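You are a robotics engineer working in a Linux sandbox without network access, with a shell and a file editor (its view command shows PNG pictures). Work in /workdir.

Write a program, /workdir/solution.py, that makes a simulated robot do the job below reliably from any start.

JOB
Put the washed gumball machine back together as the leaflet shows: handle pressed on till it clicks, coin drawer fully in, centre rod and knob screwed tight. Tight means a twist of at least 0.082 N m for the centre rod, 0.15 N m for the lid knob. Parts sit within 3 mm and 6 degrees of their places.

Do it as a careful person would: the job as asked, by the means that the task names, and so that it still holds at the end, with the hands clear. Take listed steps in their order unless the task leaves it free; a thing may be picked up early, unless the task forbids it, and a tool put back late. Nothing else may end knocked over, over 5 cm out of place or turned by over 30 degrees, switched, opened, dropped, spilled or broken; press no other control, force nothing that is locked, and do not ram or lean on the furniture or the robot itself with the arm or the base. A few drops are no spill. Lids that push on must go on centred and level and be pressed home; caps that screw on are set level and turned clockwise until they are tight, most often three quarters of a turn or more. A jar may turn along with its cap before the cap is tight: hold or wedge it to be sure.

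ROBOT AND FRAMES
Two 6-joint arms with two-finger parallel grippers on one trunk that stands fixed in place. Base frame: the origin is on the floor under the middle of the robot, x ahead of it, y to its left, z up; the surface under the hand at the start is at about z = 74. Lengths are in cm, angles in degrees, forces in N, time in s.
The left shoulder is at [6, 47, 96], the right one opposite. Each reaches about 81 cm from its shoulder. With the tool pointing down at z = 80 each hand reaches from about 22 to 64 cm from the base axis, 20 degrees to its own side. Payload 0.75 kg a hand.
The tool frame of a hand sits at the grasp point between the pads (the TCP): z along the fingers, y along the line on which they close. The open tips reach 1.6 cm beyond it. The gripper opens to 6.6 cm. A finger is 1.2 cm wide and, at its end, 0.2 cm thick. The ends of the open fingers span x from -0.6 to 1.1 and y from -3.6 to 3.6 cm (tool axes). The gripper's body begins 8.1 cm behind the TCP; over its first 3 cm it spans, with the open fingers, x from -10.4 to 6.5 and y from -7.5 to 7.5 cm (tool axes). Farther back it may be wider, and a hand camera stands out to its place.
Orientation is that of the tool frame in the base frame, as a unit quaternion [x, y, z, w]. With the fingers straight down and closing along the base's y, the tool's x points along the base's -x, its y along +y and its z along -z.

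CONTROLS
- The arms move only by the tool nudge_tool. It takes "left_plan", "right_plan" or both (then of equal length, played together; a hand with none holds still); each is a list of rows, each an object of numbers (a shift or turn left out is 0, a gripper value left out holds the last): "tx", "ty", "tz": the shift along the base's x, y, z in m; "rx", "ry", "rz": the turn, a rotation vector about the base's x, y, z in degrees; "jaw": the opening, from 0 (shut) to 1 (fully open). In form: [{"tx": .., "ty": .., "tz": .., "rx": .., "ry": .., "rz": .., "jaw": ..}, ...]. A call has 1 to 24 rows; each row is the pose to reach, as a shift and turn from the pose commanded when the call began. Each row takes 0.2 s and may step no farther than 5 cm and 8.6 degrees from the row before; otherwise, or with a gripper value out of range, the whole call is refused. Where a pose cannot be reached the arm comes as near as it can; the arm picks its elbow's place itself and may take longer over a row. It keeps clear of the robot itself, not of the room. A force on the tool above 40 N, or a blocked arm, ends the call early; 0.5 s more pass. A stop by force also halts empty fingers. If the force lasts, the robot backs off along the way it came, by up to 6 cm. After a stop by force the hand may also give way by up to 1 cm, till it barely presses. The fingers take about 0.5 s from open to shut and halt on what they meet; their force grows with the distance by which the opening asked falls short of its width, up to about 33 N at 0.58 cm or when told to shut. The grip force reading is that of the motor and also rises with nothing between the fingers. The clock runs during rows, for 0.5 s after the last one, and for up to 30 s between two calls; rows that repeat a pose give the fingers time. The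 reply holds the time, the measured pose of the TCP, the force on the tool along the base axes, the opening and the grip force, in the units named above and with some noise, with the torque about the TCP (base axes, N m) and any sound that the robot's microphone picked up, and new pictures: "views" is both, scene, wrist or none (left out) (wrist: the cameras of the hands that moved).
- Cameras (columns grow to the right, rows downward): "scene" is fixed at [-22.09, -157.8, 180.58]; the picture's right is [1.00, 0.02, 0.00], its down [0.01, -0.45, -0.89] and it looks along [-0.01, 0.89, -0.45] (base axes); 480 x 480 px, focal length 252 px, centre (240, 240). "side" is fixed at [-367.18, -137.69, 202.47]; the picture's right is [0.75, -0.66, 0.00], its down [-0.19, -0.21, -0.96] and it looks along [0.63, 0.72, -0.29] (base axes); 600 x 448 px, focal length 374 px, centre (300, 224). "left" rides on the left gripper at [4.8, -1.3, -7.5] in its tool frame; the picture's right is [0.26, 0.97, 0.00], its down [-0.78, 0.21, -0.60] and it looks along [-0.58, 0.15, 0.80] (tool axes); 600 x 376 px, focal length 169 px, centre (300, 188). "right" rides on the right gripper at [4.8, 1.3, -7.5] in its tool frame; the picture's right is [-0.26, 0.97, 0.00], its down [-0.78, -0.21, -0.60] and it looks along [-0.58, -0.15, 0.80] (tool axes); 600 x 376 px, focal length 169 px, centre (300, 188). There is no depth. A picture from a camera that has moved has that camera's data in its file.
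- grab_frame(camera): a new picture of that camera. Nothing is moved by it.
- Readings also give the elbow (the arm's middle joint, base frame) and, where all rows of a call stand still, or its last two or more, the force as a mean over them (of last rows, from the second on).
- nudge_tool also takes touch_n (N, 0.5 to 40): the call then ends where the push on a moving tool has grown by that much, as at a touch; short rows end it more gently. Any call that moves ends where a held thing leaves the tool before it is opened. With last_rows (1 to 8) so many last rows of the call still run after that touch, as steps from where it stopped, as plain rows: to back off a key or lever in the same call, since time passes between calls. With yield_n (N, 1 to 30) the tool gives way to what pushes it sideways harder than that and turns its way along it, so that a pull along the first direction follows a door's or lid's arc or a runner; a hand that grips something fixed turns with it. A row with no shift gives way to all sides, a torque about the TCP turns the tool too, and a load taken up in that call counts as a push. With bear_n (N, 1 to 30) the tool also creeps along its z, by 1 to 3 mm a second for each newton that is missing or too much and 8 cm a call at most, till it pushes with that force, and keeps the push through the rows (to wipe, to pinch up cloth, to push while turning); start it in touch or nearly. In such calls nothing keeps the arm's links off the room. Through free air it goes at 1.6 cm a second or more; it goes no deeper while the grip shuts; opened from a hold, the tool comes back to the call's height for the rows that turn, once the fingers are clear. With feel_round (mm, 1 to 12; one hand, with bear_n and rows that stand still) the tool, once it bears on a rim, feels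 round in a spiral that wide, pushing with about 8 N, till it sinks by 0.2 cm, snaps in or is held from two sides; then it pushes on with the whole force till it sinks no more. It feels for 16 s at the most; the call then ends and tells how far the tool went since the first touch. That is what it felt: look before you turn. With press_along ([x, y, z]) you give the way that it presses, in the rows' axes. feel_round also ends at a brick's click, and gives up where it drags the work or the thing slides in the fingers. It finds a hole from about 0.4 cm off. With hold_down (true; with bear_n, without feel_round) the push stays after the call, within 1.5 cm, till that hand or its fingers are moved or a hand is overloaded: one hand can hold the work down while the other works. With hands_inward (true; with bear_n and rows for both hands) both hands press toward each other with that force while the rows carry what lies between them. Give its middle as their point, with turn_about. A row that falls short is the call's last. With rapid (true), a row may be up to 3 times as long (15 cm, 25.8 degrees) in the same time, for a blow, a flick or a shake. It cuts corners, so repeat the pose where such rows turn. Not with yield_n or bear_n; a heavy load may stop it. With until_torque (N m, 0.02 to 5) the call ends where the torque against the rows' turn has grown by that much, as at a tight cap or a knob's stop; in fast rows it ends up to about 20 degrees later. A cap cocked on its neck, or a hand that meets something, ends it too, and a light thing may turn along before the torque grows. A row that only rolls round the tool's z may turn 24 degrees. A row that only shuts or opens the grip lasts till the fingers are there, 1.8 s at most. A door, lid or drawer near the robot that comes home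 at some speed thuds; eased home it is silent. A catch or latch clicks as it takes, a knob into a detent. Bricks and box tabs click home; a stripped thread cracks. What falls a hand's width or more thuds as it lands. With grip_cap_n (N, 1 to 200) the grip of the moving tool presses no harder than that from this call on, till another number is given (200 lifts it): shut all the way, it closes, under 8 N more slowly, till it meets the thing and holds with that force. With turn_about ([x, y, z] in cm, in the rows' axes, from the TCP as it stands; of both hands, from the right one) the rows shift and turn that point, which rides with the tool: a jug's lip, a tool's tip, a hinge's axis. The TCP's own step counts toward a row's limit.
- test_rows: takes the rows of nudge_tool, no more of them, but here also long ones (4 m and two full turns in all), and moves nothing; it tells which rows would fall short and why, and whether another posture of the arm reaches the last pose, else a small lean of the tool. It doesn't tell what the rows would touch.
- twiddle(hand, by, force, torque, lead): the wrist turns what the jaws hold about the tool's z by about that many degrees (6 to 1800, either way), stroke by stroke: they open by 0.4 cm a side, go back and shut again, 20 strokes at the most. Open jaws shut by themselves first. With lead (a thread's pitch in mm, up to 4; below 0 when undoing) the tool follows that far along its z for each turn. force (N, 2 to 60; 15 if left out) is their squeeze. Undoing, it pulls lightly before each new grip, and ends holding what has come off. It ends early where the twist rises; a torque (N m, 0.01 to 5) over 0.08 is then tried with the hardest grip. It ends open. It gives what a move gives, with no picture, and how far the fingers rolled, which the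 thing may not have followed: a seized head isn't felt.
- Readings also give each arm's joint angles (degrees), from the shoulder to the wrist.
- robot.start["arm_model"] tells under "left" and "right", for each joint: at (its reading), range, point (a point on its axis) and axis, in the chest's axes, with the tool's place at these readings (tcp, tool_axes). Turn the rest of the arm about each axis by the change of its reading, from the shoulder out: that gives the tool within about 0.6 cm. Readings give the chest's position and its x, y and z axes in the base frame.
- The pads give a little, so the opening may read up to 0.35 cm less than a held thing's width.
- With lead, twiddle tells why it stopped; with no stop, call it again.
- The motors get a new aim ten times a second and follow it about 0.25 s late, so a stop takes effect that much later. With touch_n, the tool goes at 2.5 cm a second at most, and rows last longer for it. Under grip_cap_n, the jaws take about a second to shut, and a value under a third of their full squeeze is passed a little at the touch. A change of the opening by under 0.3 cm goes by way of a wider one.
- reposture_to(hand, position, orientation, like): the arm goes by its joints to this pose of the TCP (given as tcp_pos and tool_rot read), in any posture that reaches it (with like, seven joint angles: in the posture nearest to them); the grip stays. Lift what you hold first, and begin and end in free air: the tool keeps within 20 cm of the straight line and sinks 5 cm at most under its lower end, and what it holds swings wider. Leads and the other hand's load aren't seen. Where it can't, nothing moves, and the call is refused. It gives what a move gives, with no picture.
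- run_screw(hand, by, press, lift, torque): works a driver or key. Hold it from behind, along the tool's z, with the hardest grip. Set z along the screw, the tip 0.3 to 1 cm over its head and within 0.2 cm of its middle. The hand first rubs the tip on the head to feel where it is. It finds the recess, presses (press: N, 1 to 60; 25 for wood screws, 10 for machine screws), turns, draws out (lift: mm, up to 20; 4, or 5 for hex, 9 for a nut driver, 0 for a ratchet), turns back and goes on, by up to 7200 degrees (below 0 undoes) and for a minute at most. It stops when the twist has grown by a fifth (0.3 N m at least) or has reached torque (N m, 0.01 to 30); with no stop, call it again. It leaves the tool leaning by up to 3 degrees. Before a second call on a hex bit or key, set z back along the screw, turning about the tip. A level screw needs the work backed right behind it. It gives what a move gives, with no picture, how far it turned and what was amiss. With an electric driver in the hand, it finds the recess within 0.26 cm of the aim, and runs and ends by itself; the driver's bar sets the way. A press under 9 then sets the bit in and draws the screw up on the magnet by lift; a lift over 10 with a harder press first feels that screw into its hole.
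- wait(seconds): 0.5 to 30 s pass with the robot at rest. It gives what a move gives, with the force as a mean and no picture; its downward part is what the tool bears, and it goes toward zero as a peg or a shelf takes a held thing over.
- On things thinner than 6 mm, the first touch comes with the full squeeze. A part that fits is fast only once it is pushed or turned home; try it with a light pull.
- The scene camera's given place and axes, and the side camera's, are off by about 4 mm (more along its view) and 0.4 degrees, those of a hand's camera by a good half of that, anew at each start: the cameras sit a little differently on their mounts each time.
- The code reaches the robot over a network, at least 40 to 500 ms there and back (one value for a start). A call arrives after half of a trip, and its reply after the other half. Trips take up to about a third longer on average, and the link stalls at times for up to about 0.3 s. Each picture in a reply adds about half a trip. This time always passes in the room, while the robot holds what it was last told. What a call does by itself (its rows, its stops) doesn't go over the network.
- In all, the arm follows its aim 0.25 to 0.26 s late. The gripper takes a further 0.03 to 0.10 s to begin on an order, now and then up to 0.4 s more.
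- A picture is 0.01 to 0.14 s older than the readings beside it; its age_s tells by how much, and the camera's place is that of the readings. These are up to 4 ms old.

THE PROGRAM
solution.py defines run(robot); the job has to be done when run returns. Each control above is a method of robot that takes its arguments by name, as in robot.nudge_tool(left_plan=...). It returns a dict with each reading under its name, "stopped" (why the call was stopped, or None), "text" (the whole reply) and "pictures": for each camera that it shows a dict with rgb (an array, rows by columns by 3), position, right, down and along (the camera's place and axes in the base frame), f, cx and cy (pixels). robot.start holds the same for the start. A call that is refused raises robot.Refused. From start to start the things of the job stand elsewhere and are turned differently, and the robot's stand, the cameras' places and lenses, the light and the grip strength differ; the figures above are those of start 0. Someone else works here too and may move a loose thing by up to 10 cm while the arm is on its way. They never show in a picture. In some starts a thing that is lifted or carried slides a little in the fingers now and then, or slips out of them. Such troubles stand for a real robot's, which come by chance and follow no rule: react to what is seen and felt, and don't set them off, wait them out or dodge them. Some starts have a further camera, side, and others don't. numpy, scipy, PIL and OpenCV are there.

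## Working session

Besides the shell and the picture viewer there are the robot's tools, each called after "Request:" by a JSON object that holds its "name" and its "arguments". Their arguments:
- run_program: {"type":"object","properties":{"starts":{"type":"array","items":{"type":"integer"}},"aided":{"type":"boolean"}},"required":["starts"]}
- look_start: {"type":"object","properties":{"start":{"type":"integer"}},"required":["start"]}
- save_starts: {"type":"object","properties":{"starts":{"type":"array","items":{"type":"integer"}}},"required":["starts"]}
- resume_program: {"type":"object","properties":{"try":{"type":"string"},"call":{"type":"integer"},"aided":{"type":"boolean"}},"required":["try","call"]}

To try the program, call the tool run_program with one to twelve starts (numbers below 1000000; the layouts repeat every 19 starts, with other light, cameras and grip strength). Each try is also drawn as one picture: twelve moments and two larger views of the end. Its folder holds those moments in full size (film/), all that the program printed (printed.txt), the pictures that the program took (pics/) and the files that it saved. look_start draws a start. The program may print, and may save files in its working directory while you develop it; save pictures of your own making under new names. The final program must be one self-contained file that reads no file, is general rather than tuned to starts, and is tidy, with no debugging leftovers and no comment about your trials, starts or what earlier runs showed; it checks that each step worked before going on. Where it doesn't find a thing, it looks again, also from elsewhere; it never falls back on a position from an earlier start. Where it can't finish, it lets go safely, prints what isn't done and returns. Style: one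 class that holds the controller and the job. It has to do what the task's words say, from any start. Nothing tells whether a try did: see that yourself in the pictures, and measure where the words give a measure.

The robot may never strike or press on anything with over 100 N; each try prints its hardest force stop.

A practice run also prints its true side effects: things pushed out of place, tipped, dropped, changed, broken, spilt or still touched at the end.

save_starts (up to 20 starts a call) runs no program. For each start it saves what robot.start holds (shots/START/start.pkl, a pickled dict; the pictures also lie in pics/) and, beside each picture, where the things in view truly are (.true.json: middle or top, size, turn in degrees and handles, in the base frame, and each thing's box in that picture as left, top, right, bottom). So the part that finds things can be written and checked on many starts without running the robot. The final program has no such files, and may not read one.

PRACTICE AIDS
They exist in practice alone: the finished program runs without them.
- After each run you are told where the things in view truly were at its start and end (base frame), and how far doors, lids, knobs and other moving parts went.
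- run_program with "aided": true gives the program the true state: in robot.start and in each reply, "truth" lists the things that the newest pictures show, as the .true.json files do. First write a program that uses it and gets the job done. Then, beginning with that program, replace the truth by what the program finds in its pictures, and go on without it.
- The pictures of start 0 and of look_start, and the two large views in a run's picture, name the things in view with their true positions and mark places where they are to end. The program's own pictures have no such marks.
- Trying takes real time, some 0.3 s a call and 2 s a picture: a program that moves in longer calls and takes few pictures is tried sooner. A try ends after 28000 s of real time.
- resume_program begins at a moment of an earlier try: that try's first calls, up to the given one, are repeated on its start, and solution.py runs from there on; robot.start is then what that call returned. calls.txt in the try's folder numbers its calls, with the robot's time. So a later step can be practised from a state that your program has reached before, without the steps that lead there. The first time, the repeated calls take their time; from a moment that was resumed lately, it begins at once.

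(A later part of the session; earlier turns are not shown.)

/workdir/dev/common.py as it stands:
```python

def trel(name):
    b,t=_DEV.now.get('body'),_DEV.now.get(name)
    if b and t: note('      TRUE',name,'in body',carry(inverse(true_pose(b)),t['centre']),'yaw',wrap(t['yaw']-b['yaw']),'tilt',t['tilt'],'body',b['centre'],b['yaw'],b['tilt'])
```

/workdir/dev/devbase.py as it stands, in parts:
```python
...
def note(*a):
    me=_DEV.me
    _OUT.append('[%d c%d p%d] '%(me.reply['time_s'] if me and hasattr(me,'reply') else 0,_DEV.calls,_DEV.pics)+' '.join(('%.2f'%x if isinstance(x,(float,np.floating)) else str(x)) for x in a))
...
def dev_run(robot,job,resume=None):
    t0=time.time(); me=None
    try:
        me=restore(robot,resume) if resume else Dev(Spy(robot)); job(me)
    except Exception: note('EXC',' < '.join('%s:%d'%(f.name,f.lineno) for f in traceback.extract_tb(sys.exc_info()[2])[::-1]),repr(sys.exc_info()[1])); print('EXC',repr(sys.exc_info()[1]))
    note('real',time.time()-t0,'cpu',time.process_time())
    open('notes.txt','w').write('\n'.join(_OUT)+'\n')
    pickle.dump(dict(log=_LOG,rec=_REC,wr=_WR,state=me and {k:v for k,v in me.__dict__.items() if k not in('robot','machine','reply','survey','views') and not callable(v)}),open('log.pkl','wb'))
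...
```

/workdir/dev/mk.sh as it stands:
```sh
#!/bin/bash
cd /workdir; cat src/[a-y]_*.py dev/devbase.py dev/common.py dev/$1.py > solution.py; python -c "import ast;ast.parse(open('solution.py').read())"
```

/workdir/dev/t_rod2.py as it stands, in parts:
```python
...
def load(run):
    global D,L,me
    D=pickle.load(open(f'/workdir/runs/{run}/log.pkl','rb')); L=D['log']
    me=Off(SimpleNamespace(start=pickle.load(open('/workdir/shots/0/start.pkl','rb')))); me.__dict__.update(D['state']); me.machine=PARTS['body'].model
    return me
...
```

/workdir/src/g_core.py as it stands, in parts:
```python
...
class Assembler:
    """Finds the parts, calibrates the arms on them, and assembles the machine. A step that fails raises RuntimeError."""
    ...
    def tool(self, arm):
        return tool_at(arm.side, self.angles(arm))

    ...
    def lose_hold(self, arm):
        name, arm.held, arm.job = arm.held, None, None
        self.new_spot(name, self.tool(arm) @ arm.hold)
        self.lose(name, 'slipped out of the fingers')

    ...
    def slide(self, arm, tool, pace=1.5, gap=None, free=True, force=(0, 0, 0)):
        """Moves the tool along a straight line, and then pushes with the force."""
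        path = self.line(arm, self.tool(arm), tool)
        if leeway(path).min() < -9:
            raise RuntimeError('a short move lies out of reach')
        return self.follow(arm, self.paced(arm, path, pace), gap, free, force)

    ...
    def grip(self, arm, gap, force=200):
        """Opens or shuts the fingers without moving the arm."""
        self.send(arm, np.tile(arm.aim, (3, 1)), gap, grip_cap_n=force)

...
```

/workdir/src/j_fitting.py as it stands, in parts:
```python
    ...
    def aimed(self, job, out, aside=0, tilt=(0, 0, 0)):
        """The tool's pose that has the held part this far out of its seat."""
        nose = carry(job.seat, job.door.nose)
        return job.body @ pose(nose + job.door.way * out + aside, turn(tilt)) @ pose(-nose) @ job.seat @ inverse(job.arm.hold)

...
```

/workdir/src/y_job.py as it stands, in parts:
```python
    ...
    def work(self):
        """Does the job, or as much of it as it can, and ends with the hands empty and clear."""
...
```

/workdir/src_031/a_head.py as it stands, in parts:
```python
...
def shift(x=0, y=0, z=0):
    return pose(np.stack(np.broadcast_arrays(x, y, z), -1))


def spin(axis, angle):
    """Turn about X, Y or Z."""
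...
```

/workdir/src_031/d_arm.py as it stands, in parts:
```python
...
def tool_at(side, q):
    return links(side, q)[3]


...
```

View /tmp/a.png

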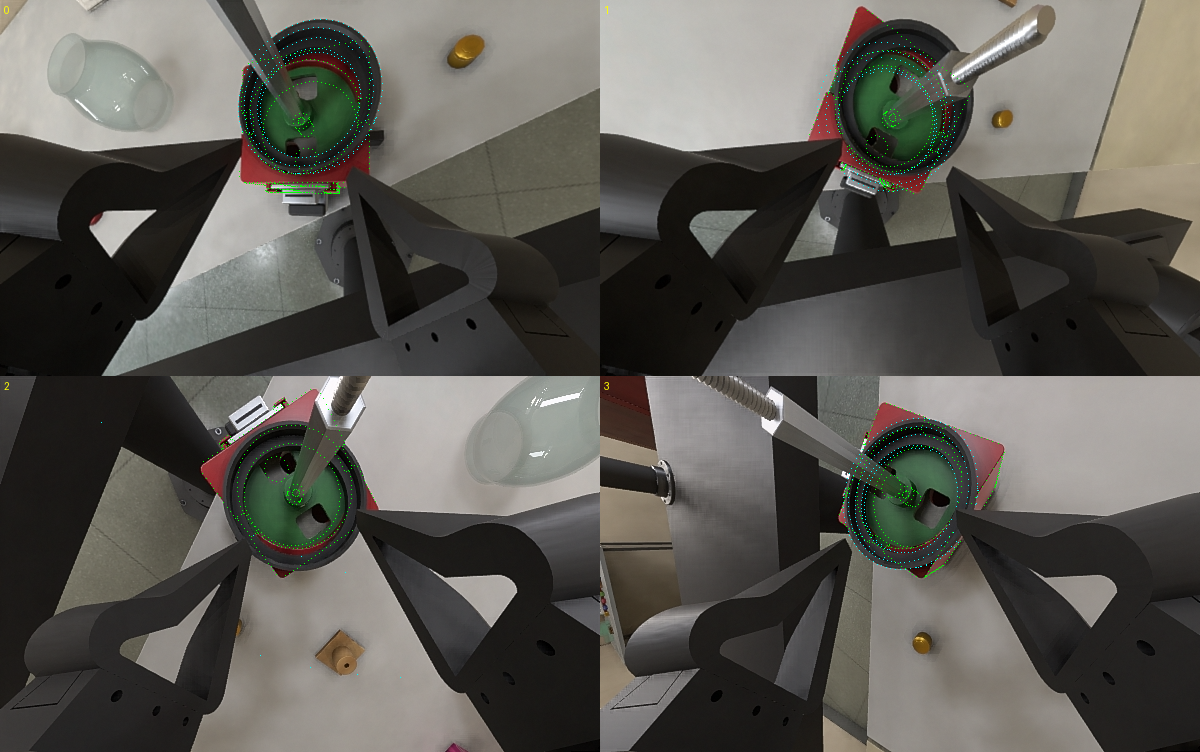

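```bash
cd /workdir && grep -n "^STAGES" -A2 src/*.py; cat > dev/xm.py <<'E'
STAGES=STAGES[-1:]
_push=Assembler.push_home; _fetch=Assembler.fetch; DONE=set()
def push_home(me,job):
    if job.name in DONE or job.name not in me.spoil: return _push(me,job)
    DONE.add(job.name); a=me.dice.uniform(0,7); r=me.dice.uniform(.6,1.1)*(.5 if job.name in('wheel','baffle','lid') else 1); aside=r*np.array([np.cos(a),np.sin(a),0]); g=job.door.gates[0]
    note('SPOIL',job.name,aside)
    me.slide(job.arm,me.aimed(job,g+.5),free=False); me.slide(job.arm,me.aimed(job,g+.5,aside)); me.slide(job.arm,me.aimed(job,g-.1,aside),pace=.3,free=False)
def fetch(me,name):
    job=_fetch(me,name)
    if name=='knob' and name not in DONE:
        DONE.add(name); arm=job.arm; note('SPOIL knob'); me.slide(arm,shift(z=6)@me.tool(arm)@spin(X,30)); arm.held=None; me.grip(arm,arm.gap+2); arm.held=name; me.lose_hold(arm)
    return job
Assembler.push_home=push_home; Assembler.fetch=fetch
def job(me):
    me.dice=np.random.default_rng(int(me.robot.start['right_tcp_pos'][0]*100)); me.spoil=('ring','globe','lid','wheel','baffle'); me.work()
def run(robot): dev_run(robot,job)
E
dev/mk.sh xm
```

```text
src/g_core.py:12:STAGES = (['drawer'], ['chute', 'plate', 'handle'], ['wheel', 'baffle', 'rod', 'ring', 'globe', 'lid', 'knob'])
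src/g_core.py-13-SWEEP = 9  # how far the machine reaches from its axis
src/g_core.py-14-PARKED = np.array([5, -35, 105, 0, 90, 0.])
```

Request:
{"name": "run_program", "arguments": {"starts": [3,5,6,7], "aided": true}}

```text
start 3: the program ran to its end; ended at 2420 s after 951 calls; force stops 7, the hardest at 40 N; side effects: none; picture: runs/035_start3/film.png
truly, at the start (base frame, cm): gumball machine body middle [58.3, -2.9, 78.5], turned 112.0 degrees; coin drawer middle [28.8, -11.1, 75.3], turned -115.0 degrees; gumball chute middle [45.0, 11.5, 75.7], turned -28.0 degrees; coin plate middle [28.5, 6.0, 74.8], turned 90.0 degrees; dispensing wheel middle [33.1, 16.6, 75.0], turned 86.0 degrees; baffle plate middle [49.2, -32.0, 74.7], turned 53.0 degrees; globe ring middle [60.1, 39.3, 74.8], turned 108.0 degrees; gumball globe middle [58.5, 16.1, 79.0], turned 136.0 degrees; globe lid middle [35.2, 34.7, 75.1], turned -46.0 degrees; turning handle middle [37.1, -13.6, 75.2], turned -69.0 degrees; centre rod middle [47.2, -18.8, 81.9], turned -100.0 degrees; lid knob middle [34.3, -26.8, 74.9], turned -132.0 degrees; rod rest middle [47.2, -18.8, 75.5], turned -100.0 degrees
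truly, at the end (base frame, cm): gumball machine body middle [38.1, 10.3, 78.5], turned 70.0 degrees; coin drawer middle [27.3, -12.8, 75.3], turned -121.0 degrees; gumball chute middle [25.9, -0.4, 75.7], turned -173.0 degrees; coin plate middle [28.3, 6.1, 74.8], turned 92.0 degrees; dispensing wheel middle [37.7, 10.4, 81.2], turned -170.0 degrees; baffle plate middle [37.7, 10.3, 82.9], turned -110.0 degrees; globe ring middle [37.7, 10.4, 83.4], turned 138.0 degrees; gumball globe middle [37.6, 10.4, 88.8], turned 30.0 degrees; globe lid middle [23.3, 42.4, 75.1], turned -29.0 degrees; turning handle middle [37.1, -13.6, 75.2], turned -69.0 degrees; centre rod middle [37.7, 10.4, 88.6], turned -86.0 degrees; lid knob middle [37.7, 10.4, 95.8], turned 25.0 degrees
T411 the baffle plate lies askew
T433 the baffle plate is not where it was
T892 the globe ring lies askew
T1497 the lid lies askew
  r = _umath_linalg.det(a, signature=signature)
T1644 SVD did not converge
T1829 the lid knob slipped out of the fingers
T1921 the coin drawer is not where it was

start 5: the program ran to its end; ended at 2109 s after 766 calls; force stops 0; side effects: none; picture: runs/035_start5/film.png
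truly, at the start (base frame, cm): gumball machine body middle [45.8, -15.0, 78.5], turned -55.0 degrees; coin drawer middle [40.5, -33.9, 75.3], turned -99.0 degrees; gumball chute middle [60.3, 17.6, 75.7], turned 134.0 degrees; coin plate middle [33.2, -20.6, 74.8], turned 99.0 degrees; dispensing wheel middle [42.2, 6.5, 75.0], turned -4.0 degrees; baffle plate middle [69.2, -45.0, 74.7], turned 177.0 degrees; globe ring middle [51.3, 34.2, 74.8], turned 179.0 degrees; gumball globe middle [57.5, 5.9, 79.0], turned 173.0 degrees; globe lid middle [36.5, 20.6, 75.1], turned -120.0 degrees; turning handle middle [39.0, -43.3, 75.2], turned -104.0 degrees; centre rod middle [66.4, -22.1, 81.9], turned -74.0 degrees; lid knob middle [52.5, -48.3, 74.9], turned 160.0 degrees
truly, at the end (base frame, cm): gumball machine body middle [38.7, -11.4, 78.5], turned -47.0 degrees; coin drawer middle [40.5, -33.9, 75.3], turned -99.0 degrees; gumball chute middle [60.3, 17.6, 75.7], turned 134.0 degrees; coin plate middle [33.2, -20.6, 74.8], turned 99.0 degrees; dispensing wheel middle [39.0, -11.2, 81.2], turned -43.0 degrees; baffle plate middle [39.1, -11.2, 82.9], turned 133.0 degrees; globe ring middle [39.0, -11.2, 83.4], turned -91.0 degrees; gumball globe middle [39.0, -11.2, 88.3], turned 155.0 degrees; globe lid middle [38.9, -14.8, 94.0], turned -34.0 degrees; turning handle middle [39.0, -43.3, 75.2], turned -104.0 degrees; centre rod middle [39.0, -11.2, 88.6], turned 145.0 degrees; lid knob middle [52.5, -48.3, 74.9], turned 160.0 degrees; folded teal t-shirt middle [42.1, 54.0, 77.1], turned -89.0 degrees; folded teal t-shirt middle [42.0, 53.2, 75.0], turned -91.0 degrees
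T316 the baffle plate lies askew
T635 the globe ring is not where it was
T761 the globe ring lies askew
T944 the globe was missed
T1103 the lid is not in its place
T1135 the lid is not where it was
T1409 the lid is nowhere to be seen
T1428 the body lies another way round
T1447 the lid is not where it was
T1699 the lid is nowhere to be seen
T1905 the lid is nowhere to be seen
T2100 the lid is nowhere to be seen
Not done: lid, lid knob

start 6: the program ran to its end; ended at 2785 s after 908 calls; force stops 0; side effects: none; picture: runs/035_start6/film.png
truly, at the start (base frame, cm): gumball machine body middle [47.1, -11.0, 78.5], turned -65.0 degrees; coin drawer middle [69.5, -30.7, 75.3], turned -117.0 degrees; gumball chute middle [34.0, -12.7, 75.7], turned -85.0 degrees; coin plate middle [60.4, -19.3, 74.8], turned -10.0 degrees; dispensing wheel middle [38.8, 7.0, 75.0], turned -7.0 degrees; baffle plate middle [43.2, -42.2, 74.7], turned 164.0 degrees; globe ring middle [55.4, 32.0, 74.8], turned -165.0 degrees; gumball globe middle [61.3, 13.0, 79.0], turned 155.0 degrees; globe lid middle [36.9, 26.1, 75.1], turned -109.0 degrees; turning handle middle [46.7, -28.3, 75.2], turned -150.0 degrees; centre rod middle [55.3, -28.4, 81.9], turned -77.0 degrees; lid knob middle [38.0, -25.4, 74.9], turned 124.0 degrees; rod rest middle [55.3, -28.4, 75.5], turned -77.0 degrees
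truly, at the end (base frame, cm): gumball machine body middle [42.6, -7.3, 78.5], turned -88.0 degrees; coin drawer middle [69.5, -30.7, 75.3], turned -117.0 degrees; gumball chute middle [34.0, -12.7, 75.7], turned -85.0 degrees; coin plate middle [60.4, -19.3, 74.8], turned -10.0 degrees; dispensing wheel middle [43.0, -7.3, 81.2], turned 35.0 degrees; baffle plate middle [43.0, -7.2, 82.9], turned 92.0 degrees; globe ring middle [43.0, -7.3, 83.4], turned 105.0 degrees; gumball globe middle [43.1, -7.2, 88.3], turned 146.0 degrees; globe lid middle [42.6, -6.9, 95.8], turned -29.0 degrees; turning handle middle [46.7, -28.3, 75.2], turned -150.0 degrees; centre rod middle [43.0, -7.3, 88.6], turned 2.0 degrees; lid knob middle [38.0, -25.4, 74.9], turned 124.0 degrees; folded teal t-shirt middle [42.1, 54.0, 77.1], turned -89.0 degrees; folded teal t-shirt middle [42.0, 53.2, 75.0], turned -91.0 degrees
T210 no free way for the right arm
T678 the globe ring lies askew
T840 the globe lies askew
T999 the lid is not in its place
T1197 the lid is not where it was
T1513 the lid is nowhere to be seen
T1709 the lid is nowhere to be seen
T1927 the lid is nowhere to be seen
T2324 the body is nowhere to be seen
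T2591 the lid is nowhere to be seen
T2768 the lid is nowhere to be seen
Not done: lid, lid knob

start 7: the program ran to its end; ended at 1564 s after 584 calls; force stops 0; side effects: none; picture: runs/035_start7/film.png
truly, at the start (base frame, cm): gumball machine body middle [64.7, -9.7, 78.5], turned 76.0 degrees; coin drawer middle [41.4, -18.8, 75.3], turned -89.0 degrees; gumball chute middle [46.7, -4.0, 75.7], turned 61.0 degrees; coin plate middle [38.2, 0.0, 74.8], turned 108.0 degrees; dispensing wheel middle [35.1, 15.4, 75.0], turned -178.0 degrees; baffle plate middle [69.3, -38.7, 74.7], turned 28.0 degrees; globe ring middle [61.9, 29.8, 74.8], turned -124.0 degrees; gumball globe middle [57.3, 9.2, 79.0], turned -166.0 degrees; globe lid middle [40.3, 31.4, 75.1], turned -34.0 degrees; turning handle middle [33.7, -19.0, 75.2], turned 156.0 degrees; centre rod middle [61.5, -22.5, 81.9], turned -75.0 degrees; lid knob middle [53.6, -16.3, 74.9], turned 85.0 degrees
truly, at the end (base frame, cm): gumball machine body middle [33.5, -3.6, 78.5], turned 53.0 degrees; coin drawer middle [41.4, -18.8, 75.3], turned -89.0 degrees; gumball chute middle [37.0, -44.9, 75.7], turned 151.0 degrees; coin plate middle [31.5, -32.0, 74.8], turned -110.0 degrees; dispensing wheel middle [33.2, -3.4, 81.2], turned -67.0 degrees; baffle plate middle [32.9, -3.5, 83.5], turned 52.0 degrees; globe ring middle [61.9, 29.8, 74.8], turned -124.0 degrees; gumball globe middle [57.3, 9.2, 79.0], turned -166.0 degrees; globe lid middle [40.3, 31.4, 75.1], turned -34.0 degrees; turning handle middle [33.7, -19.0, 75.2], turned 156.0 degrees; centre rod middle [61.5, -22.5, 81.9], turned -75.0 degrees; lid knob middle [53.6, -16.3, 74.9], turned 85.0 degrees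; folded teal t-shirt middle [42.1, 59.0, 77.1], turned -89.0 degrees; folded teal t-shirt middle [42.0, 58.2, 75.0], turned -91.0 degrees
T379 the dispensing wheel lies askew
T537 the baffle plate lies askew
T550 the baffle plate is not where it was
T586 the baffle plate is not where it was
T748 the baffle plate is nowhere to be seen
T931 the baffle plate is not where it was
T1164 the baffle plate is not where it was
T1342 the baffle plate is nowhere to be seen
T1552 the baffle plate is not where it was
Not done: baffle plate, centre rod, globe ring, globe, lid, lid knob
```

```bash
cd /workdir && cat > dev/slips.py <<'E'
exec(open('/workdir/dev/off.py').read())
import re
for f in sorted(sum([glob.glob('/workdir/runs/%s_*/'%r) for r in sys.argv[1].split(',')],[])):
    N=open(f+'notes.txt').read().split('\n'); W=None
    for k,l in enumerate(N):
        if 'left the tool' in l or ('TROUBLE' in l and 'slipped' in l and not any('left the tool' in x for x in N[k-4:k])):
            c=int(re.search(r' c(\d+)',l)[1]); g=[x for x in N[:k] if ' gap ' in x and ' of ' in x][-1]; tk=[x for x in N[:k] if ' take ' in x][-1].split()[4]
            W=W or pickle.load(open(f+'log.pkl','rb'))['wr']; c0=int(re.search(r' c(\d+)',g)[1]); w=[x for x in W if c0<x['call']<=c]
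            P=[tool_at(x['side'],x['read'])[:3,3] for x in w]
            tr=[x for x in N[k:] if 'truth '+tk in x][:1]
            print(f[-12:],tk,'dt',int(l[1:].split()[0])-int(g[1:].split()[0]),'calls',c-c0,re.search(r'<\w+>( stopped in row \d+)?',l+'<x>')[0],[p.round(0) for p in P[-1:]],tr and tr[0].split('truth')[1][:60])
E
OMP_NUM_THREADS=1 python dev/slips.py 029,031,034,035
```

```text
031_start38/ knob dt 194 calls 83 <reposture_to> [array([34., -4., 97.])]  knob [32.8, -4.4, 95.8] yaw -117.00 tilt 0 [94.9, 96.7]
031_start44/ ring dt 3 calls 3 <nudge_tool> stopped in row 9 [array([51., 34., 79.])]  ring [52.7, 30.5, 74.8] yaw -167.00 tilt 0 [74.0, 75.6]
031_start51/ plate dt 3 calls 3 <nudge_tool> stopped in row 17 [array([ 37., -25.,  79.])]  plate [39.2, -29.5, 74.8] yaw 50.00 tilt 0 [74.0, 75.7]
031_start52/ ring dt 0 calls 1 <nudge_tool> stopped in row 9 []  ring [68.6, 44.2, 74.8] yaw -100.00 tilt 0 [74.0, 75.6]
031_start53/ chute dt 3 calls 1 <x> []  chute [34.8, -47.1, 75.7] yaw 52.00 tilt 0 [74.0, 77.4]
031_start53/ chute dt 3 calls 2 <reposture_to> []  chute [34.8, -47.1, 75.7] yaw 52.00 tilt 0 [74.0, 77.4]
031_start54/ wheel dt 0 calls 1 <nudge_tool> []  wheel [49.7, 10.9, 75.0] yaw 177.00 tilt 0 [74.0, 76.0]
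031_start54/ wheel dt 7 calls 4 <nudge_tool> [array([50., 12., 80.])]  wheel [39.5, 25.3, 75.0] yaw 108.00 tilt 0 [74.0, 76.0]Traceback (most recent call last):
  File "/workdir/dev/slips.py", line 7, in <module>
    c=int(re.search(r' c(\d+)',l)[1]); g=[x for x in N[:k] if ' gap ' in x and ' of ' in x][-1]; tk=[x for x in N[:k] if ' take ' in x][-1].split()[4]
                                         ~~~~~~~~~~~~~~~~~~~~~~~~~~~~~~~~~~~~~~~~~~~~~~~~~~^^^^
IndexError: list index out of range
```

```bash
cd /workdir && sed -i "s/if 'left the tool' in l or (/if ('left the tool' in l and any(' take ' in x for x in N[:k]) and any(' gap ' in x for x in N[:k])) or (/" dev/slips.py; OMP_NUM_THREADS=1 python dev/slips.py 031,034 | tail -9;  grep -B2 -A2 "left the tool" runs/031_start55/notes.txt | head -12 | cut -c1-170; grep -c "left the tool" runs/02[6-9]*/notes.txt | grep -v ":0"
```

```text
031_start53/ chute dt 3 calls 1 <x> []  chute [34.8, -47.1, 75.7] yaw 52.00 tilt 0 [74.0, 77.4]
031_start53/ chute dt 3 calls 2 <reposture_to> []  chute [34.8, -47.1, 75.7] yaw 52.00 tilt 0 [74.0, 77.4]
031_start54/ wheel dt 0 calls 1 <nudge_tool> []  wheel [49.7, 10.9, 75.0] yaw 177.00 tilt 0 [74.0, 76.0]
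031_start54/ wheel dt 7 calls 4 <nudge_tool> [array([50., 12., 80.])]  wheel [39.5, 25.3, 75.0] yaw 108.00 tilt 0 [74.0, 76.0]
031_start55/ plate dt 0 calls 1 <nudge_tool> stopped in row 9 []  plate [34.1, -26.4, 74.8] yaw -155.00 tilt 0 [74.0, 75.7]
034_start58/ lid dt 0 calls 1 <nudge_tool> stopped in row 9 []  lid [44.7, 28.4, 75.1] yaw -84.00 tilt 0 [74.0, 76.3]
034_start59/ knob dt 2 calls 3 <nudge_tool> stopped in row 11 [array([ 36., -22.,  79.])]  knob [44.0, -13.1, 75.3] yaw 50.00 tilt 87 [73.4, 77.1]
034_start59/ knob dt 0 calls 1 <nudge_tool> stopped in row 9 []  knob [58.7, -4.1, 74.9] yaw -93.00 tilt 180 [74.0, 75.8]
034_start63/ globe dt 0 calls 1 <nudge_tool> stopped in row 9 []  globe [61.1, 13.2, 79.0] yaw 152.00 tilt 0 [74.0, 84.0]
[197 c64 p21] FIND body
[197 c65 p21]   <nudge_tool> stopped in row 5 (right hand): the force on the tool passed its limit at 40 N ; the commanded pose is now the measured one
[200 c67 p21]   <nudge_tool> stopped in row 6 (right hand): the held thing left the tool; the commanded pose is now the measured one
[206 c70 p22]   found [ 62.63 -12.58  73.53] 60.86
[206 c70 p22]    truth body [63.5, -12.3, 78.5] yaw 61.00 tilt 0 [74.0, 83.0]
--
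[636 c282 p78]    fit plate pic 77 score 0.81 weight 144.39 share 0.96 off [ 0.08 -0.05 -0.1  -0.01 -0.14 -0.07] sd [0.1 0.1 0.1 0.2 0.2 0.4]
[647 c289 p78]     gap 2.90 of 3.00
[647 c290 p78]   <nudge_tool> stopped in row 9 (right hand): the held thing left the tool; the commanded pose is now the measured one
[649 c290 p78]   gaps [0.0, 2.67]
[649 c290 p78] TROUBLE the coin plate slipped out of the fingers lose < lose < command < send < send
```

```bash
cd /workdir; ls; wc src/*.py; cat dev/mk.sh; cat dev/xw.py; ls runs | tail -20
```

```text
dev
pics
runs
shots
solution.py
src
src_029
src_031
start0
   111    456   3346 src/a_head.py
   144   1088   7193 src/b_shapes.py
   151   1047   8323 src/c_parts.py
   144   1016   6929 src/d_arm.py
   249   1760  13477 src/e_vision.py
   125   1158   8811 src/f_holds.py
   498   3364  29236 src/g_core.py
   236   1939  16226 src/h_planning.py
   178    987   9557 src/i_handling.py
   315   1948  17061 src/j_fitting.py
   249   1884  16192 src/k_finding.py
    68    292   3094 src/y_job.py
  2468  16939 139445 total
#!/bin/bash
cd /workdir; cat src/[a-y]_*.py dev/devbase.py dev/common.py dev/$1.py > solution.py; python -c "import ast;ast.parse(open('solution.py').read())"
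def run(robot): dev_run(robot,lambda me:me.work())
031_start55
031_start56
032_start0
033_start1
033_start2
033_start4
034_start57
034_start58
034_start59
034_start60
034_start61
034_start62
034_start63
034_start64
034_start65
034_start66
035_start3
035_start5
035_start6
035_start7
```

```bash
cd /workdir; cat src/j_fitting.py src/y_job.py
```

```text
    # ------------------------------------------------------------ putting parts in
    # A job holds the arm, the part's name, its entry (door) and seat, and the body's frame as that arm's camera sees it,
    # with the turn that suits the hand.

    def aimed(self, job, out, aside=0, tilt=(0, 0, 0)):
        """The tool's pose that has the held part this far out of its seat."""
        nose = carry(job.seat, job.door.nose)
        return job.body @ pose(nose + job.door.way * out + aside, turn(tilt)) @ pose(-nose) @ job.seat @ inverse(job.arm.hold)

    def offset(self, job, point=(0, 0, 0)):
        """Where a point of the held part is from its place in the seat, in the body's axes."""
        return carry(inverse(job.body) @ self.tool(job.arm) @ job.arm.hold, point) - carry(job.seat, point)

    def fit_in_machine(self, view, name, place, doubt):
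        """Fits a part that should have this pose on or in the machine."""
        camera = self.camera(view)
        found = fit(view, PARTS[name].model, inverse(camera) @ place, doubt, self.blockers(view, name, inverse(camera) @ place))
        found.place = camera @ found.seen
        return found

    def review(self, job, doubt=(0.15, 0.15, 1.2)):
        """Looks at the held part and the machine."""
        body, guide = self.sight(job.arm, 'body', doubt, needed=False), job.door.guide
        if guide != 'body':
            found = self.fit_in_machine(job.arm.view, guide, body @ PARTS[guide].seat, spread(0.08, 0.4))
            if found.worth > 0.4:
                body = found.place @ inverse(PARTS[guide].seat)
        job.body = body @ job.turn

    def present(self, job):
        """Brings the held part up to its entry."""
        arm, door, first = job.arm, job.door, job.door.stages[0]
        job.body = self.where('body') @ job.turn
        self.travel(arm, posture_near(arm.side, self.aimed(job, door.clear + 2), job.there))
        self.review(job, None)
        last = max(door.gates, default=door.clear) + first.out + 0.4
        for out in [last + 2.5] * (door.clear > last + 3) + [last]:
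            self.slide(arm, self.aimed(job, out, first.aside, first.tilt), pace=1)
            self.review(job, None)

    def attempts(self, job, gate, count=16):
        """Lines the part up before a gate, each time a little aside of the last, and gives that offset."""
        arm, door, first = job.arm, job.door, job.door.stages[0]
        for attempt in range(count):
            a, b = 0.55 * attempt ** 0.55 * np.array([np.cos(2.4 * attempt), np.sin(2.4 * attempt)])
            aside = door.play * (a * np.roll(door.way, 1) + b * np.roll(door.way, 2))
            for step in door.stages[:-1]:
                self.settle(arm, self.aimed(job, gate + step.out, aside + step.aside, step.tilt), carry(arm.hold, door.nose),
                            step.within, job.body[:3, :3], free=step is first)
            yield aside
            self.slide(arm, self.aimed(job, gate + first.out + 0.3, aside + first.aside, first.tilt), pace=0.5, free=False)
        raise RuntimeError('the %s does not go in' % PARTS[job.name].title)

    def enter(self, job, gate):
        """Tries a gate with short, light pushes till the part goes in."""
        last = job.door.stages[-1]
        for tried, aside in enumerate(self.attempts(job, gate)):
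            self.slide(job.arm, self.aimed(job, gate + last.out, aside + last.aside, last.tilt), pace=0.2, free=False)
            for stirred in (False, True):
                if stirred:
                    self.stir(job, gate + last.out, last.aside, last.tilt)
                self.review(job)
                if max(self.offset(job, point) @ job.door.way for point in arc(job.door.rim, 0)) < gate + last.out + last.within + 0.025 * tried:
                    return

    def stir(self, job, out, aside, tilt):
        """Moves the part round in a small spiral while it bears on the machine, so that it drops in."""
        arm, door, angles = job.arm, job.door, np.linspace(0, 4 * np.pi, 17)[1:, None]
        spiral = np.sin(angles / 4) * (np.cos(angles) * np.roll(door.way, 1) + np.sin(angles) * np.roll(door.way, 2))
        tools = np.array([self.aimed(job, out, aside + np.minimum(2.5 * door.play, 0.3) * way, tilt + twist * door.way)
                          for way, twist in zip(spiral, door.wiggle * np.sin(angles / 2))])
        self.follow(arm, posture_near(arm.side, tools, self.angles(arm)), free=False)

    def push_home(self, job):
        """Slides the part along its way till it stops in its seat."""
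        out = self.offset(job) @ job.door.way
        for stop in [s for s in (6, 4, 2, 0.6) if s < out - 0.6] + [-0.3, -0.6, -1]:
            self.slide(job.arm, self.aimed(job, stop), pace=0.4, free=False)
            self.review(job, (0.25, 0.25, 2))
            if stop < 0 and self.offset(job) @ job.door.way < 0.15 - 0.1 * stop:
                return
        if self.offset(job) @ job.door.way > 0.6:
            raise RuntimeError('the %s sticks on its way in' % PARTS[job.name].title)

    def press_on(self, job):
        """Presses the handle on till it clicks, while the other hand holds the body."""
        arm, helper, clicks = job.arm, self.other(job.arm), self.clicks
        brace = self.plan_brace(helper, self.where('body'), self.angles(arm))
        if not np.isfinite(brace.cost):
            raise RuntimeError('the other hand cannot hold the body')
        self.take('body', brace)
        helper.held = None
        self.review(job, (0.3, 0.3, 3))
        for aside in self.attempts(job, job.door.gates[0]):
            self.slide(arm, self.aimed(job, 0.3, aside), pace=0.2, free=False)
            for force in (5, 9, 14):
                if self.clicks == clicks:
                    self.slide(arm, self.aimed(job, 0, aside), pace=0.3, free=False, force=-force * job.body[:3, :3] @ job.door.way)
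            self.handle_clicked = self.clicks > clicks
            if self.handle_clicked:
                break
            self.follow(arm, self.angles(arm)[None], free=False)
            self.review(job, (0.3, 0.3, 3))
        self.let_go(arm, job.door.spare)
        self.let_go(helper, 2)
        self.park(helper)

    # ------------------------------------------------------------ screwing

    def bear_down(self, arm, force):
        self.follow(arm, self.angles(arm)[None], free=False, force=-force * Z)

    def stroke(self, arm):
        """Turns the gripped part as far as the wrist goes. Tells whether it ran freely."""
        return self.roll(arm, 160 - SIDES[arm.side] * arm.read[5], 8.3, until_torque=0.09)

    def unwind(self, arm):
        self.roll(arm, -60 * int((SIDES[arm.side] * arm.read[5] + 165) / 60))

    def turn_on(self, job):
        """Turns a part that stands on its thread. Tells whether it has caught, so that it resists a light pull."""
        arm = job.arm
        self.bear_down(arm, 4)
        self.stroke(arm)
        self.bear_down(arm, 0)
        before = self.tool(arm)
        self.slide(arm, shift(z=0.6) @ before, pace=0.3, free=False)
        if (self.tool(arm) - before)[2, 3] < 0.34:
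            return True
        self.unwind(arm)
        self.face(job)
        return False

    def start_thread(self, job):
        start = THREADS[job.name].start
        for aside in self.attempts(job, start, 8):
            self.slide(job.arm, self.aimed(job, start - 0.3, aside), pace=0.2, free=False)
            if self.turn_on(job):
                return

    def face(self, job):
        """Takes the turn of the seat from the hand, which has rolled."""
        job.turn = spin(Z, heading(inverse(self.where('body')) @ self.tool(job.arm) @ job.arm.hold))
        self.review(job, (0.3, 0.3, 4))

    def regrip(self, job, out):
        """Opens the fingers, turns the hand back and takes the part again, which stands this far out of its seat."""
        arm, name, hold = job.arm, job.name, job.arm.hold
        self.bear_down(arm, 0)
        arm.held = None
        self.grip(arm, arm.gap + 1.3)
        self.unwind(arm)
        self.face(job)
        found = self.fit_in_machine(arm.view, name, job.body @ shift(z=out) @ job.seat, spread(0.1, 0.1, 0.15, 0.3, 0.3, 3))
        middle = carry(found.place if found.worth > 0.4 else job.body @ job.seat, Z * job.grasp.tool[2, 3])
        arm.hold = inverse(job.grasp.tool) @ spin(Z, heading(job.grasp.tool @ hold))
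        goal = self.aimed(job, max(out - 0.15, 0.25))
        goal[:2, 3] += middle[:2] - carry(goal, CENTRED * (1, 1, 0))[:2]
        self.settle(arm, goal, CENTRED, (0.07, 0.07, 0.12), tries=4)
        self.grip(arm, 0)
        if not -0.3 < arm.gap - job.grasp.width < 0.3:
            self.lose(name, 'is not on its thread')
        arm.held = name

    def screw(self, job):
        """Screws the part down stroke by stroke, till it stands a slow twist that is greater than the one asked for."""
        arm, thread, stops = job.arm, THREADS[job.name], 0
        for strokes in range(1, 25):
            self.regrip(job, max(0.5 - 0.085 * strokes, 0))
            self.bear_down(arm, 3)
            if stops == thread.stops:
                if not self.roll(arm, 25, 1, until_torque=thread.proof):
                    return
                stops -= 1
            elif self.stroke(arm):
                stops = 0
            else:
                self.roll(arm, min(thread.brisk_turn, 168 - SIDES[arm.side] * arm.read[5]))
                stops += 1
        raise RuntimeError('the %s does not get tight' % PARTS[job.name].title)

    # ------------------------------------------------------------ one part after the other

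    def locate_in_machine(self, view, name, body, twist):
        """Fits a part at its seat, allowing for its lying askew, part of the way out or turned by about twist."""
        door, seat = ENTRIES[name], PARTS[name].seat
        tilts = [turn(6 * way) for way in (X, -X, Y, -Y)] if name not in (*SIDE_PARTS, 'rod') else []
        guesses = [pose(door.way * out) @ seat for out in (0, 0.6, 1.2, door.clear)]
        guesses += [pose(Z * 0.45) @ seat @ pose(rotation=t) for t in tilts]
        if name in ('ring', 'globe', 'lid'):  # slid aside, with that side up on the edge of its seat
            guesses += [spin(Z, angle) @ shift(aside, 0, 0.3) @ seat @ spin(Y, -3.5) @ spin(Z, -angle)
                        for aside in (0.5, 1.1) for angle in range(0, 360, 45)]
        fits = [self.fit_in_machine(view, name, body @ guess, spread(0.12, 0.12, 0.12, 1.5, 1.5, twist)) for guess in guesses]
        return max(fits, key=lambda found: found.evidence + 0.06 * found.weight * (found is fits[0]))

    def inspect(self, arm, name, turned, twist=1.5, looks=range(3)):
        """Looks for a part in the machine, from where the hand is (look 0) and from elsewhere. If it is there, that becomes
        its spot. Gives the step from its seat to it, or None; turned is the turn of that seat in the body."""
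        seat, best = turned @ PARTS[name].seat, None
        for look in looks:
            if look:
                body = self.where('body')
                self.look_at(arm, carry(body @ seat, Z), body[:3, :3] @ ENTRIES[name].way * (name in SIDE_PARTS))
            self.update_machine(name)
            body = self.sight(arm, 'body', (0.3, 0.3, 3), needed=False)
            self.update_machine()
            found = self.locate_in_machine(arm.view, name, body @ turned, twist)
            found.miss = step_between(body @ seat, found.place)
            if convincing(found) and found.worth > 0.42 * (name in HANGING) and (best is None or found.worth > best.worth or is_home(name, found.miss)):
                best = found
                if is_home(name, best.miss):
                    break
        if best:
            self.spot_in_machine(name, moved(self.where('body') @ seat, best.miss))
            return best.miss

    def find_in_machine(self, name):
        """Looks whether a lost part lies in the machine; if it has dropped right into its place, it counts as fitted."""
        arm = min(self.arms.values(), key=lambda arm: norm((shoulder(arm.side) - self.where('body')[:3, 3])[:2]) + 99 * bool(arm.held))
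        spot = self.spots[name]
        self.spot_in_machine(name, self.where('body') @ PARTS[name].seat)
        self.lost.discard(name)
        self.park(self.other(arm))
        miss = self.inspect(arm, name, np.eye(4), 1.5 if name in SIDE_PARTS else 25, (1, 2))
        if miss is None:
            self.spots[name] = spot
            self.lost.add(name)
        elif is_home(name, miss) and name not in THREADS and (name != 'handle' or self.handle_clicked):
            self.count_in(name)
        return miss is not None

    def count_in(self, name):
        self.fitted.append(name)
        self.lost.discard(name)
        self.update_machine()

    def update_machine(self, *more):
        self.machine = sampled(join(PARTS['body'].shape, *[placed(PARTS[n].seat, PARTS[n].shape) for n in {*self.fitted, *more}]), 0.4)

    def look_at(self, arm, target, facing):
        """Takes the camera to a new place from which it sees the target, best from where that is facing.
        Tells whether there is such a place."""
        q, eyes = self.viewpoints(arm, target, [15, 19, 24], [30, 45, 60, 75])
        if len(q):
            sight, now = unit(eyes - target), unit(carry(self.tool(arm), arm.mount[:3, 3]) - target)
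            cost = self.effort(arm, q) + 0.15 * norm(eyes - target) + 4 * (angle_between(sight, now) < 25) - 3 * sight @ facing
            self.travel(arm, q[cost.argmin()], OPEN)
        return len(q) > 0

    def install(self, name, following):
        """Takes a part from where it lies to its place in the machine, which is first placed to suit it and those following."""
        if name in self.fitted:
            return
        if name in (*SIDE_PARTS, 'wheel') and not self.in_machine(name):
            self.bring_body([name, *following])
        self.under_way = name
        job = self.screw_in(name) if name in THREADS else self.bring_in(name)
        if name == 'handle':
            self.press_on(job)
        else:
            if name not in THREADS:
                self.push_home(job)
            self.let_go(job.arm, job.door.spare, 6 if name == 'rod' else 4)
        self.spot_in_machine(name, self.where('body') @ job.turn @ job.seat)
        miss = self.inspect(job.arm, name, job.turn)
        if miss is None:
            self.lose(name, 'is not in its place')
        if not is_home(name, miss):
            raise RuntimeError('the %s lies askew' % PARTS[name].title)
        self.count_in(name)

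    def bring_in(self, name):
        """Takes a part, unless a hand still has it, through the narrow places on its way."""
        job = next((arm.job for arm in self.arms.values() if arm.held == name), None) or self.fetch(name)
        self.present(job)
        for gate in job.door.gates if name != 'handle' else ():
            self.enter(job, gate)
        return job

    def screw_in(self, name):
        """Starts a part on its thread and screws it tight."""
        start, there = THREADS[name].start, (inverse(self.where('body') @ PARTS[name].seat) @ self.where(name))[:3, 3]
        job = None if name in self.lying() and norm(there[:2]) < 0.4 and -0.3 < there[2] < start + 0.3 else self.bring_in(name)
        if job and job.grasp.lean:
            self.settle(job.arm, self.aimed(job, start + 0.2), job.arm.hold[:3, 3], (0.05, 0.05, 0.12))
            self.slide(job.arm, self.aimed(job, start - 0.3), pace=0.2, free=False)
            self.review(job)
            if norm(self.offset(job) - Z * start) > 0.4:
                raise RuntimeError('the %s does not stand on its thread' % PARTS[name].title)
            self.spot_in_machine(name, self.where('body') @ job.turn @ shift(z=start) @ job.seat)
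            self.let_go(job.arm, back=5)
            job = None
        standing, job = job is None, job or self.take_from_above(name)
        if not (standing and self.turn_on(job)):
            self.start_thread(job)
        self.screw(job)
        return job

    def take_from_above(self, name):
        """Grips a part that stands on its thread, with the wrist's axis in line with it."""
        upright, plans = GRASPS[name][GRASPS[name].final & (GRASPS[name].lean == 0)], []
        for arm in self.arms.values():
            tools = (self.where(name) @ upright.tool)[None]
            q, cost = (v[0] for v in self.stances(arm, name, tools, upright.opening, Z, ['body'] + self.fitted))
            cost += np.nan_to_num(SIDES[arm.side] * q[:, 0, 5] / 100 + stiffness_cost(q[:, 0]))
            plans.append(SimpleNamespace(arm=arm, grasp=upright[cost.argmin()], before=q[cost.argmin(), 1], cost=cost.min()))
        plan = min(plans, key=lambda plan: plan.cost)
        if not np.isfinite(plan.cost):
            raise RuntimeError('the %s cannot be reached from above' % PARTS[name].title)
        self.take(name, plan)
        job = self.begin_job(name, plan)
        job.there = self.angles(job.arm)
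        self.face(job)
        return job

    # ------------------------------------------------------------ the job

    def free_hand(self, arm, keep='rod'):
        """Takes a held part out of the machine and stands it back where it came from. The rod cannot stand, and is kept."""
        job, name = arm.job, arm.held
        if job and name and norm(self.offset(job)) < job.door.clear + 1.5:
            before = self.tool(arm)
            self.slide(arm, pose(job.body[:3, :3] @ job.door.way * 0.8) @ before, pace=0.3, free=False)
            if norm((self.tool(arm) - before)[:3, 3]) > 0.35:
                self.slide(arm, self.aimed(job, job.door.clear + 2), pace=0.7, free=False)
            else:
                self.new_spot(name, self.tool(arm) @ arm.hold)
                self.lost.add(name)
                name = None
        if name == 'body':
            self.new_spot(name, self.tool(arm) @ arm.hold)
            self.lost.add(name)
        if name not in (None, 'body', keep):
            target = self.homes[name]
            self.put_down(arm, target, postures(arm.side, shift(z=3) @ target @ inverse(arm.hold))[0])
        elif name != keep and self.tool(arm)[2, 3] < TABLE + 26:
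            self.let_go(arm, 1.5, 3)

    def persist(self, step, *arguments):
        """Does a step; after a setback it frees the hands, looks for what was lost and tries again."""
        for setbacks in range(8):
            try:
                if setbacks:
                    for arm in sorted(self.arms.values(), key=lambda arm: bool(arm.held)):
                        self.free_hand(arm)
                if setbacks in (2, 5):
                    self.lost |= {'body', self.under_way} & set(self.lying())
                    self.views = []
                for name in LOOKS:
                    if name in self.lost:
                        self.find(name)
                for name in set(self.lying()) - {'rod'}:
                    self.stand_up(name)
                return step(*arguments)
            except (RuntimeError, ValueError, self.robot.Refused) as trouble:
                self.report(trouble)
        raise RuntimeError('too many setbacks')

    def report(self, trouble):
        print('Setback: %s.' % trouble)

    def assemble(self):
        self.persist(self.survey)
        self.persist(self.map_table)
        for arm in reversed(self.arms.values()):
            self.persist(self.calibrate, arm)
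        for names in STAGES:
            for k, name in enumerate(names):
                self.persist(self.install, name, names[k + 1:])

    def work(self):
        """Does the job, or as much of it as it can, and ends with the hands empty and clear."""
        try:
            self.assemble()
        except RuntimeError:
            print('Not done:', ', '.join(PARTS[name].title for names in STAGES for name in names if name not in self.fitted))
        for arm in self.arms.values():
            try:
                self.free_hand(arm, keep='')
                self.park(arm)
            except (RuntimeError, ValueError, self.robot.Refused) as trouble:
                self.report(trouble)
```

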